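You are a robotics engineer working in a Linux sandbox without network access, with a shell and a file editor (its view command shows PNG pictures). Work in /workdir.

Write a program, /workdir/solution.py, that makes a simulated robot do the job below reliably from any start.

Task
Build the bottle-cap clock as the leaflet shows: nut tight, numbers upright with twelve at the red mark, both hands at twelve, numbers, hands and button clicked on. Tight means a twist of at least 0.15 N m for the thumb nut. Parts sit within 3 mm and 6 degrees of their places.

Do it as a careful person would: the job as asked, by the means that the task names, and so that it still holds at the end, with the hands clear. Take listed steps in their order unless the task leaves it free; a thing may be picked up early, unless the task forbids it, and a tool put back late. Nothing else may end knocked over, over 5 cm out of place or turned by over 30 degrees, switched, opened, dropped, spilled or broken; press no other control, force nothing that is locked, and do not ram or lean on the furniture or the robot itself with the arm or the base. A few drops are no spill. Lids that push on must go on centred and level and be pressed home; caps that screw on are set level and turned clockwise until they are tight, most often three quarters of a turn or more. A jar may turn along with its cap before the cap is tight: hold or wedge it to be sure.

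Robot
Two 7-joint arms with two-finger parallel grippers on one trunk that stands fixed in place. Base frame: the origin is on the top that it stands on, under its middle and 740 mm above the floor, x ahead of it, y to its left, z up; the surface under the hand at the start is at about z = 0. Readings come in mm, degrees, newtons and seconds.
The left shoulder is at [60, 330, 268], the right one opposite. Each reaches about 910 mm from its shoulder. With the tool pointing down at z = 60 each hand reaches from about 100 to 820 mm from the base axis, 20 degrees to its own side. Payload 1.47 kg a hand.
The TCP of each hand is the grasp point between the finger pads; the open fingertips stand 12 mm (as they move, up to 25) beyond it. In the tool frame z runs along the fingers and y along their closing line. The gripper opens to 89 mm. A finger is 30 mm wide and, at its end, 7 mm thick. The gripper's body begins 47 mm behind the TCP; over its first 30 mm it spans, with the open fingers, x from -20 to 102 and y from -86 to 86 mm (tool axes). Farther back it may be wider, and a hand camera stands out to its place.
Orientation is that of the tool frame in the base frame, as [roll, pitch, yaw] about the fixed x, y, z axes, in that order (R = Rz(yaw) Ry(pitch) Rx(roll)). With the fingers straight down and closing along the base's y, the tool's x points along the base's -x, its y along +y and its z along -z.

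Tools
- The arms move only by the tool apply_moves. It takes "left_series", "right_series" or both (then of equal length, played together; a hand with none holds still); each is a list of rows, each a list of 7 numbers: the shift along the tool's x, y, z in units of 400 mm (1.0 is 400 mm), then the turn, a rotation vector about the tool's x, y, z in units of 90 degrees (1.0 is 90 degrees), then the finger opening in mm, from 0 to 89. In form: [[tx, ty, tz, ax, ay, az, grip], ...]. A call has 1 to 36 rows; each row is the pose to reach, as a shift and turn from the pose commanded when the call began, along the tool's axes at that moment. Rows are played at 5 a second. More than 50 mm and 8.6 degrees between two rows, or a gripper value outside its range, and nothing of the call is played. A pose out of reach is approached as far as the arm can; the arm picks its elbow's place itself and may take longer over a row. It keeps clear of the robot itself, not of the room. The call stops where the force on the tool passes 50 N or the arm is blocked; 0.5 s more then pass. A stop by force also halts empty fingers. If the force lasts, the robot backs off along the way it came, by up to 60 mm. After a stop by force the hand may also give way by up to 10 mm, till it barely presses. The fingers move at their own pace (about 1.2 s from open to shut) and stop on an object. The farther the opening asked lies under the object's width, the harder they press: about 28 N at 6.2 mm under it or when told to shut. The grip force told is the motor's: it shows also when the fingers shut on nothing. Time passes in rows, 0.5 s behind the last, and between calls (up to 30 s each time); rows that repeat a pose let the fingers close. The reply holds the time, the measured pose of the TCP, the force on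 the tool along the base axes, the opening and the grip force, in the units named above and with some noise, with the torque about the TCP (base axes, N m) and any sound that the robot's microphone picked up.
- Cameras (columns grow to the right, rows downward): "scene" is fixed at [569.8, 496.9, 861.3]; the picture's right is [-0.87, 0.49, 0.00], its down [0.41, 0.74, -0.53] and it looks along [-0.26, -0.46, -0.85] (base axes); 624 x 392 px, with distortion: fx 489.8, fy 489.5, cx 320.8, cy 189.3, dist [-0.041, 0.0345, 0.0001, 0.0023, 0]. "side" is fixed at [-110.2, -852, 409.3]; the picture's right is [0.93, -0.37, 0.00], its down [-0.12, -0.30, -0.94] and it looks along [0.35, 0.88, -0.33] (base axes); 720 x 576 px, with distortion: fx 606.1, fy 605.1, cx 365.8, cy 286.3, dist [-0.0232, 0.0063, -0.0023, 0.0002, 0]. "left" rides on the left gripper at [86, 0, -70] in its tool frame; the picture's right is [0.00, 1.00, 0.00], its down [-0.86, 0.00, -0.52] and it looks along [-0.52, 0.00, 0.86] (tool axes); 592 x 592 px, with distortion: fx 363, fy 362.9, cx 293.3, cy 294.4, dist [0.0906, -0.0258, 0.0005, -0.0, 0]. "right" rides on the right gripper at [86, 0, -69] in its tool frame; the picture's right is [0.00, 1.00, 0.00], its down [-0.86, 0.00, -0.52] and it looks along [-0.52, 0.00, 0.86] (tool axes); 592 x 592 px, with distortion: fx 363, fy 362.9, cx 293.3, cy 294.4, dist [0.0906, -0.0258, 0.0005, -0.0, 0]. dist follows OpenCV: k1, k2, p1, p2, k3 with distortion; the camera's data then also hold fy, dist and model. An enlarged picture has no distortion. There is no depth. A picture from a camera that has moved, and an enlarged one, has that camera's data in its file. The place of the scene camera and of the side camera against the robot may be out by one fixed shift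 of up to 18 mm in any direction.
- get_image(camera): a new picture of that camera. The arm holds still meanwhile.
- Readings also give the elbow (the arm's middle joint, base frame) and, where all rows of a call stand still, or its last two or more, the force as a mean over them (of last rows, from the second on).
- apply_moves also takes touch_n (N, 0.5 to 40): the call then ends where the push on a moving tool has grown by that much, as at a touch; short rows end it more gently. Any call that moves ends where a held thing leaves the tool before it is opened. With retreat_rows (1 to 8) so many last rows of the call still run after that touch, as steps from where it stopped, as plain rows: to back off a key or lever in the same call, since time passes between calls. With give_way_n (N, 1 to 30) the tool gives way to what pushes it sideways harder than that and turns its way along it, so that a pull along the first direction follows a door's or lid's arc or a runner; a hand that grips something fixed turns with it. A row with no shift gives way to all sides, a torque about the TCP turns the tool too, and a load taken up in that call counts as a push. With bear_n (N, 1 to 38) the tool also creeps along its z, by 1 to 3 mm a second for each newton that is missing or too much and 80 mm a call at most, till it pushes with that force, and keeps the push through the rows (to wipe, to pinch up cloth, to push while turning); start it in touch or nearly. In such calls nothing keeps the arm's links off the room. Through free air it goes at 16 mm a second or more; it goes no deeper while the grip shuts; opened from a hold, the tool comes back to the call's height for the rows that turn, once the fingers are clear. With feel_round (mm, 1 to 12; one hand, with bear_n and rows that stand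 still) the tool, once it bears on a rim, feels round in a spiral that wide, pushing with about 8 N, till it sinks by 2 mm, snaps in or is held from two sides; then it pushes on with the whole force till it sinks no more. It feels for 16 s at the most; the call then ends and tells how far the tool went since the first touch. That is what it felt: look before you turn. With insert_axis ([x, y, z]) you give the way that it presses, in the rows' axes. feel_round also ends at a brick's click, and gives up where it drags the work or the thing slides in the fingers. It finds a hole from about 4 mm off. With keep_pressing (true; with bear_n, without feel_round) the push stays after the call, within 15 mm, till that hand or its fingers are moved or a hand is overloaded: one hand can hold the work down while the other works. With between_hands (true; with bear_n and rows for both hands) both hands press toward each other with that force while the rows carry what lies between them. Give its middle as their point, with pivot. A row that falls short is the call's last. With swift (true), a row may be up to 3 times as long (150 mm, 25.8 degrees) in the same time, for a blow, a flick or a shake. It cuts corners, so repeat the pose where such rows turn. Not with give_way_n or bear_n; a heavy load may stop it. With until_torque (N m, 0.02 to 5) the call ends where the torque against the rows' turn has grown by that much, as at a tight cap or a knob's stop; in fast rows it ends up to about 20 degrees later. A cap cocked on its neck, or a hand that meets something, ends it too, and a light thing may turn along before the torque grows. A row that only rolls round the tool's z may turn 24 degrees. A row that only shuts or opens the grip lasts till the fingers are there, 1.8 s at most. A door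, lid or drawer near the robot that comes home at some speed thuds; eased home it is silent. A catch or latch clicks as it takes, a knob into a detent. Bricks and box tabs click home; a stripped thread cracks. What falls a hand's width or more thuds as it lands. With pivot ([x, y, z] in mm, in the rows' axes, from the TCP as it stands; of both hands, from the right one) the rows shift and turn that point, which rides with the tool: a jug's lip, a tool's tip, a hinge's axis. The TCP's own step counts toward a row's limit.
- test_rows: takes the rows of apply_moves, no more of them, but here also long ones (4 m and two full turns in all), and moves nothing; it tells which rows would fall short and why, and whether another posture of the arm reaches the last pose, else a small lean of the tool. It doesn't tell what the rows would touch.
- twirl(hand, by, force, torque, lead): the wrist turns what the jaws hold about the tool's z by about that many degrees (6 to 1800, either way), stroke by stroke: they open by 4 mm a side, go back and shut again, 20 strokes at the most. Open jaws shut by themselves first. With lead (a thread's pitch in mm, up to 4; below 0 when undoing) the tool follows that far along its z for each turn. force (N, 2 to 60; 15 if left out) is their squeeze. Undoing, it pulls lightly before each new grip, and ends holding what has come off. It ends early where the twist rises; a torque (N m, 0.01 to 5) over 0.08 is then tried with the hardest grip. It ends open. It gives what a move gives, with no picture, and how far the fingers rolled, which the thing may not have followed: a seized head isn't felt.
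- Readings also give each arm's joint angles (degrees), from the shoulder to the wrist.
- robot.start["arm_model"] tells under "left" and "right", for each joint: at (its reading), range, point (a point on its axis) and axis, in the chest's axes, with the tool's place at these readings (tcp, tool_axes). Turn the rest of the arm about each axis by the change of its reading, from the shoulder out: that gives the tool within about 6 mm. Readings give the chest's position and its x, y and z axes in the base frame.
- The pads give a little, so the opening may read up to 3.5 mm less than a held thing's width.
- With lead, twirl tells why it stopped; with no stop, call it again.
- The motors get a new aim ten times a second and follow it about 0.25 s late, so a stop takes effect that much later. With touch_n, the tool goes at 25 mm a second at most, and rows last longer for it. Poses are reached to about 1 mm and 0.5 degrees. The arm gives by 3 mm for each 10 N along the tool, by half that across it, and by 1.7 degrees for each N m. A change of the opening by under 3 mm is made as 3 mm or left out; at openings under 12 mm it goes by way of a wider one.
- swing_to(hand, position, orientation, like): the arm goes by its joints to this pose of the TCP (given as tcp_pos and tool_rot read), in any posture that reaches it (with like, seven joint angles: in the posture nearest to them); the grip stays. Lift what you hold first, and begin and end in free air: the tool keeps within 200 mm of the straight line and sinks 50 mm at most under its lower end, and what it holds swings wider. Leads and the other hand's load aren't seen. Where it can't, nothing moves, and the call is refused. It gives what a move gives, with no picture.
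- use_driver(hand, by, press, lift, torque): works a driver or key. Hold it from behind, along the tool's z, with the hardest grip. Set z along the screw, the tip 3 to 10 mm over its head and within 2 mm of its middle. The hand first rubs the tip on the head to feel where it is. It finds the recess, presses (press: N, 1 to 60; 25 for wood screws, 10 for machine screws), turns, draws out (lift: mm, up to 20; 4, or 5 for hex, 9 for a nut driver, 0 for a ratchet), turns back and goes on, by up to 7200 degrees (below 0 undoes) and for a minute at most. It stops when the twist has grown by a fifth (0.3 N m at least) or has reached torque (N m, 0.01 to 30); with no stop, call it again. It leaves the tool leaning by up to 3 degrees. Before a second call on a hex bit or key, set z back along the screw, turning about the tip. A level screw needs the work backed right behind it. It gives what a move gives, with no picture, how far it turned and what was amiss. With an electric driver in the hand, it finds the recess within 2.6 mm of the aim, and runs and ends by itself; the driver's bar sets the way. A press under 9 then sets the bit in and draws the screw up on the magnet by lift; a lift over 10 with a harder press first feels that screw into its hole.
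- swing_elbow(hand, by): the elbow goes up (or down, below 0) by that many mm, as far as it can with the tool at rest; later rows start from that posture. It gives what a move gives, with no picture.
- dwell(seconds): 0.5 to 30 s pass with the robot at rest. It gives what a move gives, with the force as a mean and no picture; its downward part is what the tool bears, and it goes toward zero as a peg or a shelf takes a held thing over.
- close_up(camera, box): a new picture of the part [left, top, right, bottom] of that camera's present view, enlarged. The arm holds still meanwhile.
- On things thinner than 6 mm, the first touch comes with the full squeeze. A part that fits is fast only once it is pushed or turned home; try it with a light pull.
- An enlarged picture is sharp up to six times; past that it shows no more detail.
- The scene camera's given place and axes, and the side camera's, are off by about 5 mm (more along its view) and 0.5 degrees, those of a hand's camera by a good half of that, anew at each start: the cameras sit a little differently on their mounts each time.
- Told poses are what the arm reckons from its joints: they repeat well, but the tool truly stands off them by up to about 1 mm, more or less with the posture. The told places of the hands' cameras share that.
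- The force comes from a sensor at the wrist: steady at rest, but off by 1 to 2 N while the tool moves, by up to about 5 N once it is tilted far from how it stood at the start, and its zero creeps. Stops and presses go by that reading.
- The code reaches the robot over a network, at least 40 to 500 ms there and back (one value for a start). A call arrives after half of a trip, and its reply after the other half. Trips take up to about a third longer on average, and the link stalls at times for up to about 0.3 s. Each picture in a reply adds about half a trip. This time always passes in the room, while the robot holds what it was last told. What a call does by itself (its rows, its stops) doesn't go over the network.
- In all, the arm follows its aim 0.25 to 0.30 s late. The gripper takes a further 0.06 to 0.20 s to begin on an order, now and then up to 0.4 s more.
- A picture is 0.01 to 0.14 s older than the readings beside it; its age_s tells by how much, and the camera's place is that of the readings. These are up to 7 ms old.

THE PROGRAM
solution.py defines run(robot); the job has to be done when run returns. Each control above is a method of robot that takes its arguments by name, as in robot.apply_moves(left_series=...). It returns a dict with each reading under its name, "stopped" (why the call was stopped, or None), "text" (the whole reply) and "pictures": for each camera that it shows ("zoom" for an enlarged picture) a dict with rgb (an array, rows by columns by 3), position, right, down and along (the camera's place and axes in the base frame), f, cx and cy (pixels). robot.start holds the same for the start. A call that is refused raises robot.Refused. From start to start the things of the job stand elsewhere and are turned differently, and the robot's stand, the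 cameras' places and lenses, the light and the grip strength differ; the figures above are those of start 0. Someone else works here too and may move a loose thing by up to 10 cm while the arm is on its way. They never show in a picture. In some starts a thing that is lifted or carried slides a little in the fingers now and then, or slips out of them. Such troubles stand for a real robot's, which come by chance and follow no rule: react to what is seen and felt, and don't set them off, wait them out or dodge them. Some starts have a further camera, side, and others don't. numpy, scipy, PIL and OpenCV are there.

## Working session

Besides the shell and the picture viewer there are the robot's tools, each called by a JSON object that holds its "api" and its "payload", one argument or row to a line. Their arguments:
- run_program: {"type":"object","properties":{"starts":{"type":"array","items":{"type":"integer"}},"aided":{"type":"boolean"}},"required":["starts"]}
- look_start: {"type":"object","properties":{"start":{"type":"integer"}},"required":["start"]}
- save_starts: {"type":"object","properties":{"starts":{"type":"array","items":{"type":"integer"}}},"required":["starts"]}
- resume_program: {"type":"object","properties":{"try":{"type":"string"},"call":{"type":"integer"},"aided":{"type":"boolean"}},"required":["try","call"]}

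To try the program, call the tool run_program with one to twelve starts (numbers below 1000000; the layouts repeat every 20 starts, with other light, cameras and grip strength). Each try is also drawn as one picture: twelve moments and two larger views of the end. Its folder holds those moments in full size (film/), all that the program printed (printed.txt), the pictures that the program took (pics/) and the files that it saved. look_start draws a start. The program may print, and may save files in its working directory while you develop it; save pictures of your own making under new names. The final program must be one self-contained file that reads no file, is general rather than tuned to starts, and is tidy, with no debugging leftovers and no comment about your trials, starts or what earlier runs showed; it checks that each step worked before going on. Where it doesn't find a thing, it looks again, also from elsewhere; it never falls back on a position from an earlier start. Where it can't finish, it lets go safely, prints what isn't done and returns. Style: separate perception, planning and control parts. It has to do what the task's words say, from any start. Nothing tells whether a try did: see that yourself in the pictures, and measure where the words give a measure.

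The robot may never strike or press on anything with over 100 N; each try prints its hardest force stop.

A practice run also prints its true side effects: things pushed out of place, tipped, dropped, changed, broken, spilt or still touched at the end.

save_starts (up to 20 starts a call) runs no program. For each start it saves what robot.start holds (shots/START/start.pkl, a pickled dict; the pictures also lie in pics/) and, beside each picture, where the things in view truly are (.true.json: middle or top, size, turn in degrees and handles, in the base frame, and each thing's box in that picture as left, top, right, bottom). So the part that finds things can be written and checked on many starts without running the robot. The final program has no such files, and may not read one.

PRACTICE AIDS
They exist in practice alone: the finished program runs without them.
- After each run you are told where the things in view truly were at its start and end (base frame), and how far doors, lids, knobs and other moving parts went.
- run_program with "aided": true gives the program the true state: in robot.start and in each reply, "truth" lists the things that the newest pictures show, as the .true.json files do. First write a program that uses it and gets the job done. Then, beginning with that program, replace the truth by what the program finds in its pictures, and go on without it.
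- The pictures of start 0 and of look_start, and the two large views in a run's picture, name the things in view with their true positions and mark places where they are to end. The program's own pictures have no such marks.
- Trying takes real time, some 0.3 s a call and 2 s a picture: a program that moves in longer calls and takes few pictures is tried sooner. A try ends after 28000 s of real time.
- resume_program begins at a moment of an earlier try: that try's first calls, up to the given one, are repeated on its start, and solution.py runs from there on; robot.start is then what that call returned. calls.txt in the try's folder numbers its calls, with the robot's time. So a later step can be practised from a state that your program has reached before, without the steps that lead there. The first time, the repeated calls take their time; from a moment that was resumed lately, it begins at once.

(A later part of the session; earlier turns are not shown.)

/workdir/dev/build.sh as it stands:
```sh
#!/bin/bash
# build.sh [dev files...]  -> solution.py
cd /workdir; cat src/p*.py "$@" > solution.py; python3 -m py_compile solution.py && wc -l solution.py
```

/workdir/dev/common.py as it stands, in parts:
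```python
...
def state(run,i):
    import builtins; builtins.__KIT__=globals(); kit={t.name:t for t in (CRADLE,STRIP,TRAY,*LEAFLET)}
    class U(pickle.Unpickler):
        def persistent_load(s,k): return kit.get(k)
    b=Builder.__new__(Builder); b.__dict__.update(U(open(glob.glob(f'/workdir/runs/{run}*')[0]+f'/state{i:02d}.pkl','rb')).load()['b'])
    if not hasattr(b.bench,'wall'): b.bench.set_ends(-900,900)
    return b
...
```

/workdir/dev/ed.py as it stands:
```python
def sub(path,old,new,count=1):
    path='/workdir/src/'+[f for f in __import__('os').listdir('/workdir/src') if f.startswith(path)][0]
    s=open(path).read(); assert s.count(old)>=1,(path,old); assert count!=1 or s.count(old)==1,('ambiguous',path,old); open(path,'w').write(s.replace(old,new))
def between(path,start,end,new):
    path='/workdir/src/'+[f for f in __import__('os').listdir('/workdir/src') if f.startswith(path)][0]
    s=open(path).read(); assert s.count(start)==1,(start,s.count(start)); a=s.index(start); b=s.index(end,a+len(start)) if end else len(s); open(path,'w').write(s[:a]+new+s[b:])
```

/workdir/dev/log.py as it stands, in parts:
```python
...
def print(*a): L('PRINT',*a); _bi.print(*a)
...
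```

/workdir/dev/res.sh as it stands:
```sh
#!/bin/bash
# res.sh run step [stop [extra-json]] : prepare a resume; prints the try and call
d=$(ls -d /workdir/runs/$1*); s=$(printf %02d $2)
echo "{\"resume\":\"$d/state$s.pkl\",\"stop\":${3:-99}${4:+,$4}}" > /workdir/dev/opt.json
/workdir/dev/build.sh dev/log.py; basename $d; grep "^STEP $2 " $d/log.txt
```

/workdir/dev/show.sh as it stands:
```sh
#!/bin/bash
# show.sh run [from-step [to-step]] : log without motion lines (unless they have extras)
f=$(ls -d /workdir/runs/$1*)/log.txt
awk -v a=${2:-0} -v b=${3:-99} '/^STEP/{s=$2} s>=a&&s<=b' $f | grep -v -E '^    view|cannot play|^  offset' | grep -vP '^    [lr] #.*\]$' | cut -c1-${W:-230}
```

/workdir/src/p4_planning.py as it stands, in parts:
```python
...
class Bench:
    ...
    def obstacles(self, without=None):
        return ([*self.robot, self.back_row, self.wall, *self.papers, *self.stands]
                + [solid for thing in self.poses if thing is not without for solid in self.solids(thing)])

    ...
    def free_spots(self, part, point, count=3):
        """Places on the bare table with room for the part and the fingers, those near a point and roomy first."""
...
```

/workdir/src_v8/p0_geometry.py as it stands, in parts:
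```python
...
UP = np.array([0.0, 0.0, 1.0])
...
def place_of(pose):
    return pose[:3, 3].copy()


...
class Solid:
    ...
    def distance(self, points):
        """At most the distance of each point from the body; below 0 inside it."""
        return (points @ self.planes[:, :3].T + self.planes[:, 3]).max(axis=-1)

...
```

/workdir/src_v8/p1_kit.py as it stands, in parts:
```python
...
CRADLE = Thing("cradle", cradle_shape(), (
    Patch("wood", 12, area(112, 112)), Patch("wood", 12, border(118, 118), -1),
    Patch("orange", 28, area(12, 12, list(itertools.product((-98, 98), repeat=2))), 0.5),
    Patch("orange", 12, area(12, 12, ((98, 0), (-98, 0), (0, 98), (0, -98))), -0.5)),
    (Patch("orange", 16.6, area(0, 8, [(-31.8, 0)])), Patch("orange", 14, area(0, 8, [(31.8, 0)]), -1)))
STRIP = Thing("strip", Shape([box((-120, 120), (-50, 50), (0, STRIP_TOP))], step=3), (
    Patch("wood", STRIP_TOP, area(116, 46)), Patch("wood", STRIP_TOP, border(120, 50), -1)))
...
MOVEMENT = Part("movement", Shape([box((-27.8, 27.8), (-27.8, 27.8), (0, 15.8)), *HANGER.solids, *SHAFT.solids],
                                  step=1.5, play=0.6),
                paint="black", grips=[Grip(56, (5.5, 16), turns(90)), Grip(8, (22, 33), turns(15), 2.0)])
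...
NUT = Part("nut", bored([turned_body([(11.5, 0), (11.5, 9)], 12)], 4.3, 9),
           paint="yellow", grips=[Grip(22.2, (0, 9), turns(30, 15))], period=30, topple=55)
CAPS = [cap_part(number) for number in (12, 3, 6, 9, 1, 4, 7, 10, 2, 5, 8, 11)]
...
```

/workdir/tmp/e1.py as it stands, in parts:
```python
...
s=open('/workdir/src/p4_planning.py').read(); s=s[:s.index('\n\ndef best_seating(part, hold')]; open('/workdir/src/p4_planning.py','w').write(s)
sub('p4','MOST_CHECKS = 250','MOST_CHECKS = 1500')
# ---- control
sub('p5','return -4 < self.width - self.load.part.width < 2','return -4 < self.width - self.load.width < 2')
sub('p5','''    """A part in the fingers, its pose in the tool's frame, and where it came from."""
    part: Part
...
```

```bash
cd /workdir && python3 - <<'E'
exec(open('dev/ed.py').read())
between('p4','    def free_spots(self','        for place in places[order','''    def free_spots(self, part, point, count=3):
        """Places on the bare table with room for the part and the fingers: near a point, roomy and not close to the robot."""
        places, spots = np.reshape(self.bare_spots, (-1, 3)), []
        room = np.min([solid.distance(places + 5 * UP) for solid in self.obstacles(part)], axis=0)
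        cramped = np.maximum(220 - np.min([column.distance(places + 5 * UP) for column in self.robot], axis=0), 0)
        order = np.argsort(np.linalg.norm(places - point, axis=1) - 1.5 * np.minimum(room, 110) + 5 * cramped)
''')
E
cat > tmp/t1.py <<'E'
exec(open('dev/common.py').read())
for d in sorted(glob.glob('/workdir/runs/055*')+glob.glob('/workdir/runs/053*')):
    r=os.path.basename(d)
    try: b1=state(r,1).bench; b=state(r,17).bench
    except Exception as e: continue
    c=place_of(b.poses[CRADLE])
    print(r,'cradle y',round(c[1]),'| mov',[s[:2].astype(int).tolist() for s in b1.free_spots(MOVEMENT,(c+(90,150,0))/2)],'| cap',[s[:2].astype(int).tolist() for s in b.free_spots(CAPS[-1],c+(30,60,0))],'| nut',[s[:2].astype(int).tolist() for s in b.free_spots(NUT,place_of(b.poses[STRIP]))])
E
python3 tmp/t1.py
```

```text
053_start120 cradle y 50 | mov [[310, 520], [390, 520], [230, 560]] | cap [[350, 500], [450, 480], [270, 520]] | nut [[430, -420], [350, -380], [410, -500]]
053_start121 cradle y 0 | mov [[290, 500], [370, 520], [230, 560]] | cap [[270, 180], [310, 480], [410, 500]] | nut [[450, -500], [350, -500], [390, -440]]
053_start122 cradle y 0 | mov [[510, 320], [290, 500], [370, 500]] | cap [[490, 260], [510, 340], [490, 420]] | nut [[350, -440], [450, -480], [270, -520]]
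053_start123 cradle y 149 | mov [[210, 600], [270, 640], [350, -340]] | cap [[470, 320], [310, 320], [210, 580]] | nut [[510, -20], [430, -340], [350, -320]]
053_start124 cradle y 100 | mov [[350, -100], [350, -220], [230, 560]] | cap [[350, -80], [350, -160], [250, 540]] | nut [[370, -260], [370, -140], [370, -340]]
053_start125 cradle y -49 | mov [[330, 420], [410, 400], [490, 380]] | cap [[510, 340], [450, 380], [370, 380]] | nut [[370, -540], [450, -500], [290, -520]]
053_start126 cradle y 200 | mov [[230, 560], [330, -200], [210, 640]] | cap [[250, 540], [350, 20], [290, 600]] | nut [[350, 20], [450, -280], [370, -280]]
053_start129 cradle y 199 | mov [[210, 600], [310, -180], [290, 620]] | cap [[310, 20], [290, 580], [510, 20]] | nut [[310, -180], [510, -20], [410, -360]]
053_start134 cradle y 50 | mov [[310, 480], [250, 540], [390, 500]] | cap [[370, -120], [290, 220], [330, 460]] | nut [[370, -120], [450, -440], [510, -400]]
053_start136 cradle y 100 | mov [[210, 580], [290, 300], [270, 620]] | cap [[450, 280], [330, 280], [250, 540]] | nut [[470, -380], [390, -400], [510, -440]]
053_start137 cradle y 100 | mov [[270, 520], [350, 520], [210, 580]] | cap [[350, -80], [290, 500], [410, 520]] | nut [[330, -160], [350, -80], [350, -420]]
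055_start143 cradle y 150 | mov [[210, 600], [270, 640], [350, -340]] | cap [[470, 320], [510, -20], [210, 580]] | nut [[510, -20], [430, -340], [350, -320]]
055_start146 cradle y 201 | mov [[230, 560], [330, -200], [210, 640]] | cap [[250, 540], [350, 20], [290, 600]] | nut [[350, 20], [450, -280], [370, -280]]
055_start147 cradle y -302 | mov [[270, 140], [350, 140], [430, 140]] | cap [[330, -480], [290, 120], [450, 120]] | nut [[330, -620], [310, -700], [270, -780]]
055_start148 cradle y 99 | mov [[250, 540], [370, -240], [210, 600]] | cap [[370, 280], [450, 280], [350, -80]] | nut [[370, -140], [350, -220], [390, -280]]
055_start150 cradle y 100 | mov [[250, 540], [510, -100], [210, 600]] | cap [[490, -80], [270, 520], [510, -160]] | nut [[510, -160], [510, -240], [490, -80]]
055_start151 cradle y 100 | mov [[230, 560], [310, 600], [390, 580]] | cap [[510, -80], [270, 520], [330, 560]] | nut [[510, -100], [490, -380], [450, -440]]
055_start152 cradle y 1 | mov [[330, 420], [410, 420], [290, 500]] | cap [[330, 400], [370, -200], [490, 400]] | nut [[370, -240], [370, -360], [490, -500]]
055_start153 cradle y 100 | mov [[310, 300], [210, 580], [250, 640]] | cap [[370, 280], [490, 280], [310, 320]] | nut [[350, -320], [450, -440], [370, -440]]
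055_start155 cradle y 101 | mov [[230, 560], [470, 460], [410, 500]] | cap [[510, 420], [450, 460], [390, 520]] | nut [[470, -400], [410, -360], [510, -340]]
055_start157 cradle y 100 | mov [[270, 520], [350, 520], [210, 580]] | cap [[350, -80], [310, 500], [390, 520]] | nut [[330, -160], [350, -80], [350, -420]]
055_start158 cradle y 0 | mov [[370, 480], [290, 500], [450, 460]] | cap [[330, 440], [510, 420], [430, 440]] | nut [[310, -540], [350, -480], [370, -580]]
055_start159 cradle y -100 | mov [[470, 100], [210, 140], [330, 460]] | cap [[370, 80], [470, 100], [270, 80]] | nut [[390, -620], [510, -620], [450, -660]]
```

```bash
cd /workdir && dev/res.sh 055_start151 17 19 '"sync":"right","exec":"self.forget(K[\"cap 11\"], frame((408,144,55))); self.arm.load=None; self.let_go()"'
```

```text
2962 solution.py
055_start151
STEP 17 cap 11 after call 679 real 1004
```

{"api": "resume_program", "payload": {
  "try": "055_start151",
  "call": 736
}}

```text
start 151: the program ran to its end; ended at 1701 s after 90 calls; force stops 0; side effects: none; picture: runs/057_start151/film.png
truly, at the start (base frame, mm): clock movement middle [64.0, 159.0, 29.0], turned 108.0 degrees; clock face board middle [396.0, 360.0, 42.0], turned -101.0 degrees; steel washer middle [383.0, -95.0, 21.0], turned -74.0 degrees; number cap middle [172.0, -114.0, 26.0], turned -73.0 degrees; number cap middle [177.0, -166.0, 26.0], turned -110.0 degrees; number cap middle [182.0, -218.0, 26.0], turned -80.0 degrees; number cap middle [187.0, -269.0, 26.0], turned -55.0 degrees; number cap middle [224.0, -109.0, 26.0], turned -95.0 degrees; number cap middle [229.0, -161.0, 26.0], turned -67.0 degrees; number cap middle [234.0, -213.0, 26.0], turned -117.0 degrees; number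 cap middle [239.0, -264.0, 26.0], turned -77.0 degrees; number cap middle [276.0, -104.0, 26.0], turned -100.0 degrees; number cap middle [281.0, -156.0, 26.0], turned -61.0 degrees; number cap middle [286.0, -208.0, 26.0], turned -91.0 degrees; number cap middle [291.0, -259.0, 26.0], turned -50.0 degrees; thumb nut middle [565.0, -155.0, 5.0], turned 79.0 degrees
truly, at the end (base frame, mm): clock movement middle [358.0, 100.0, 41.0], turned -90.0 degrees; clock face board middle [346.0, 100.0, 35.0], turned -90.0 degrees; steel washer middle [346.0, 100.0, 34.0], turned -66.0 degrees; number cap middle [275.0, 141.0, 40.0], turned -90.0 degrees; number cap middle [387.0, 29.0, 40.0], turned -90.0 degrees; number cap middle [417.0, 141.0, 40.0], turned -90.0 degrees; number cap middle [305.0, 29.0, 40.0], turned -90.0 degrees; number cap middle [346.0, 182.0, 40.0], turned -90.0 degrees; number cap middle [428.0, 100.0, 40.0], turned -90.0 degrees; number cap middle [275.0, 59.0, 40.0], turned -90.0 degrees; number cap middle [417.0, 59.0, 40.0], turned -90.0 degrees; number cap middle [346.0, 18.0, 40.0], turned -90.0 degrees; number cap middle [387.0, 171.0, 40.0], turned -90.0 degrees; number cap middle [264.0, 100.0, 40.0], turned -90.0 degrees; number cap middle [305.0, 171.0, 40.0], turned -90.0 degrees; thumb nut middle [346.0, 100.0, 39.0], turned 37.0 degrees
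Not fitted: minute hand, button.
```

```bash
cd /workdir && W=200 dev/show.sh 057 | head -60; dev/res.sh 055_start150 17 18 '"sync":"right","exec":"self.forget(K[\"cap 11\"], frame((418,141,60))); self.arm.load=None; self.let_go()"'
```

```text
 > let_go
STEP 17 cap 11 after call 688 real 8
 > search cap 11
 > read_caps
  tray [230.98, -185.18, 0.0, 5.51, 0.0] {}
  tray [231.3, -187.47, 0.0, 5.52, 0.0] {}
 > locate cap 11 [418.49, 144.23, 46.0]
  near cap 11 [8, 9, 10] [415.58, 141.46, 36.64, 0.26, 3.72] shown 0.55 cpu 6.87
  refine cap 11 v [8, 9, 10] [416.01, 141.29, 36.83, -0.2, 0.0] d [0.43, -0.17, 0.19, 0.0, 0.0, -0.46] shown 0.58
 > aim cap 11
  refine cap 11 v [11] [416.65, 141.29, 39.09, -0.05, 0.27] d [0.64, 0.01, 2.26, 0.27, 0.01, 0.15] shown 1.0
 > touch_top cap 11
 > press_home cap 11
    r #717 1616.1 [417.1, 141.7, 68.0, 142.9, 0.3] w 0.0 F [-0.8, -3.2, 11.3] heard: snap
 > confirm cap 11
  refine cap 11 v [12] [416.54, 141.55, 37.87, 0.02, 0.37] d [-0.1, 0.24, -1.21, 0.09, 0.05, 0.07] shown 1.0
STEP 18 hour hand after call 723 real 75
  plan hour hand R grasp [406.0, -191.6, 37.1, -73.7, 0.0] to [346.0, 100.0, 74.0, -0.0, 0.3] part [346.15, 100.1, 46.74, -0.05, 0.28] room 8.0 hold [0.0, -0.0, 27.23] cpu 0.74
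 > measure_shaft
  agree dial [15] [345.62, 100.15, 28.17, -0.08, 0.26] 0.96
  agree shaft [13, 14] [345.78, 101.58, 11.78, -0.51, 0.78] 0.66
 > take hour hand
  refine hour hand v [16] [405.78, -191.31, 9.85, -73.8, 0.0] d [-0.36, -0.08, -0.03, 0.0, 0.0, -0.05] shown 0.99
 > insert hour hand
 > check_load
  held hour hand v 17 [346.11, 101.54, 80.92, 0.1, 0.74] tool d [-0.03, -0.46, 0.33, -0.39, -0.92, -0.31] shown 0.98
  agree dial [18] [345.39, 100.43, 28.09, -0.07, 0.24] 0.96
    r #746 1663.1 [344.8, 100.9, 81.1, -0.2, 1.0] w 14.8 F [0.6, -0.8, 1.6] stopped in row 15 (right hand): TOUCH
 > aim hour hand
  onshaft hour hand v 19 [-0.93, -0.36, 1.65, 1.09, 5.8] shown 0.97
 > touch_top hour hand
    r #752 1672.5 [346.3, 101.5, 81.9, 1.0, 0.2] w 8.3 F [0.7, -0.8, 2.4] stopped in row 6 (right hand): TOUCH
  onshaft hour hand v 20 [-0.67, -0.03, 0.38, -0.16, 1.19] shown 1.0
 > press_home hour hand
    r #756 1680.2 [346.1, 102.3, 80.6, 1.1, 0.4] w 9.2 F [-3.6, -7.8, 21.7] heard: snap
 > confirm hour hand
  agree dial [21] [345.71, 100.2, 28.01, 0.02, 0.25] 0.98
  onshaft hour hand v 22 [-0.11, 0.08, 0.37, 0.31, 0.44] shown 0.87
PRINT Not fitted: minute hand, button.
real 117.18 calls 769 views 22
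2962 solution.py
055_start150
STEP 17 cap 11 after call 615 real 921
```

{"api": "resume_program", "payload": {
  "try": "055_start150",
  "call": 627
}}

```text
start 150: the program ran to its end; ended at 1355 s after 66 calls; force stops 0; side effects: none; picture: runs/058_start150/film.png
truly, at the start (base frame, mm): clock movement middle [74.0, 217.0, 29.0], turned 47.0 degrees; clock face board middle [414.0, 366.0, 42.0], turned -110.0 degrees; steel washer middle [355.0, -82.0, 21.0], turned -88.0 degrees; number cap middle [173.0, -77.0, 26.0], turned -92.0 degrees; number cap middle [160.0, -128.0, 26.0], turned -129.0 degrees; number cap middle [148.0, -178.0, 26.0], turned -99.0 degrees; number cap middle [135.0, -229.0, 26.0], turned -74.0 degrees; number cap middle [223.0, -90.0, 26.0], turned -114.0 degrees; number cap middle [211.0, -140.0, 26.0], turned -86.0 degrees; number cap middle [198.0, -191.0, 26.0], turned -136.0 degrees; number cap middle [186.0, -241.0, 26.0], turned -96.0 degrees; number cap middle [274.0, -103.0, 26.0], turned -119.0 degrees; number cap middle [261.0, -153.0, 26.0], turned -80.0 degrees; number cap middle [249.0, -204.0, 26.0], turned -110.0 degrees; number cap middle [236.0, -254.0, 26.0], turned -69.0 degrees; thumb nut middle [391.0, -141.0, 15.0], turned -82.0 degrees
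truly, at the end (base frame, mm): clock movement middle [357.0, 100.0, 41.0], turned -90.0 degrees; clock face board middle [346.0, 101.0, 35.0], turned -90.0 degrees; steel washer middle [346.0, 101.0, 34.0], turned -78.0 degrees; number cap middle [275.0, 142.0, 40.0], turned -90.0 degrees; number cap middle [387.0, 30.0, 40.0], turned -91.0 degrees; number cap middle [417.0, 142.0, 40.0], turned -90.0 degrees; number cap middle [305.0, 30.0, 40.0], turned -90.0 degrees; number cap middle [346.0, 183.0, 40.0], turned -90.0 degrees; number cap middle [428.0, 101.0, 40.0], turned -90.0 degrees; number cap middle [275.0, 60.0, 40.0], turned -90.0 degrees; number cap middle [417.0, 60.0, 40.0], turned -90.0 degrees; number cap middle [346.0, 19.0, 40.0], turned -90.0 degrees; number cap middle [387.0, 172.0, 40.0], turned -90.0 degrees; number cap middle [264.0, 101.0, 40.0], turned -90.0 degrees; number cap middle [305.0, 172.0, 40.0], turned -90.0 degrees; thumb nut middle [345.0, 101.0, 39.0], turned -109.0 degrees
Not fitted: hour hand, minute hand, button.
```

```bash
cd /workdir && W=200 dev/show.sh 058 | head -60
```

```text
 > let_go
STEP 17 cap 11 after call 624 real 517
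 > search cap 11
 > read_caps
  tray [204.7, -166.12, 0.0, -14.2, 0.0] {}
  tray [205.15, -164.94, 0.0, -14.23, 0.0] {}
 > locate cap 11 [395.75, 117.71, 36.0]
  near cap 11 [8, 9, 10] [396.55, 118.46, 32.91, 26.13, 0.69] shown 1.0 cpu 3.46
  refine cap 11 v [8, 9, 10] [396.59, 118.54, 32.91, 26.03, 0.0] d [0.07, 0.05, 0.01, 0.0, 0.0, -0.1] shown 1.0
  plan cap 11 R grasp [391.5, 117.6, 61.9, 11.0, 20.0] to [412.8, 142.4, 66.4, -15.3, 19.8] part [417.9, 141.07, 37.48, -0.29, 0.17] room 8.0 hold [14.77, -0.0, 25.45] cpu 30.1
 > take cap 11
  refine cap 11 v [11] [396.43, 118.3, 33.27, 26.08, 0.0] d [-0.25, -0.15, 0.36, 0.0, 0.0, 0.05] shown 1.0
 > insert cap 11
 > check_load
  held cap 11 v 12 [417.49, 140.78, 50.66, -0.28, 0.15] tool d [-0.02, 0.53, -0.01, 0.25, -0.25, 0.0] shown 1.0
  agree dial [13] [346.55, 101.21, 28.23, -0.24, 0.09] 0.86
 > aim cap 11
  refine cap 11 v [14] [418.35, 141.95, 38.6, -0.41, 0.12] d [-0.24, -0.13, 0.14, -0.18, 0.11, -0.13] shown 1.0
 > touch_top cap 11
    r #669 1332.2 [418.7, 142.4, 68.9, -15.5, 0.2] w 0.0 F [-0.8, -0.5, 0.0] stopped in row 6 (right hand): TOUCH
 > press_home cap 11
    r #671 1337.1 [418.8, 142.1, 67.4, -15.5, 0.4] w 0.0 F [-5.4, -4.8, 13.2] heard: snap
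 > confirm cap 11
  refine cap 11 v [15] [418.28, 141.68, 37.55, -0.34, 0.08] d [-0.07, -0.27, -1.06, -0.04, -0.15, 0.07] shown 1.0
PRINT Not fitted: hour hand, minute hand, button.
real 626.72 calls 681 views 15
```

```bash
cd /workdir && echo '{"drops":{"cap (2|5|8|11)":[0.6,0.5,1.0],"cap (4|10)":[0.25,0.6,1.0],"hour hand|minute hand|button":[0.6,0.4,1.0],"nut":[0.4,0.4,1.0]},"seed":5}' > dev/opt.json && dev/build.sh dev/log.py
```

```text
2962 solution.py
```

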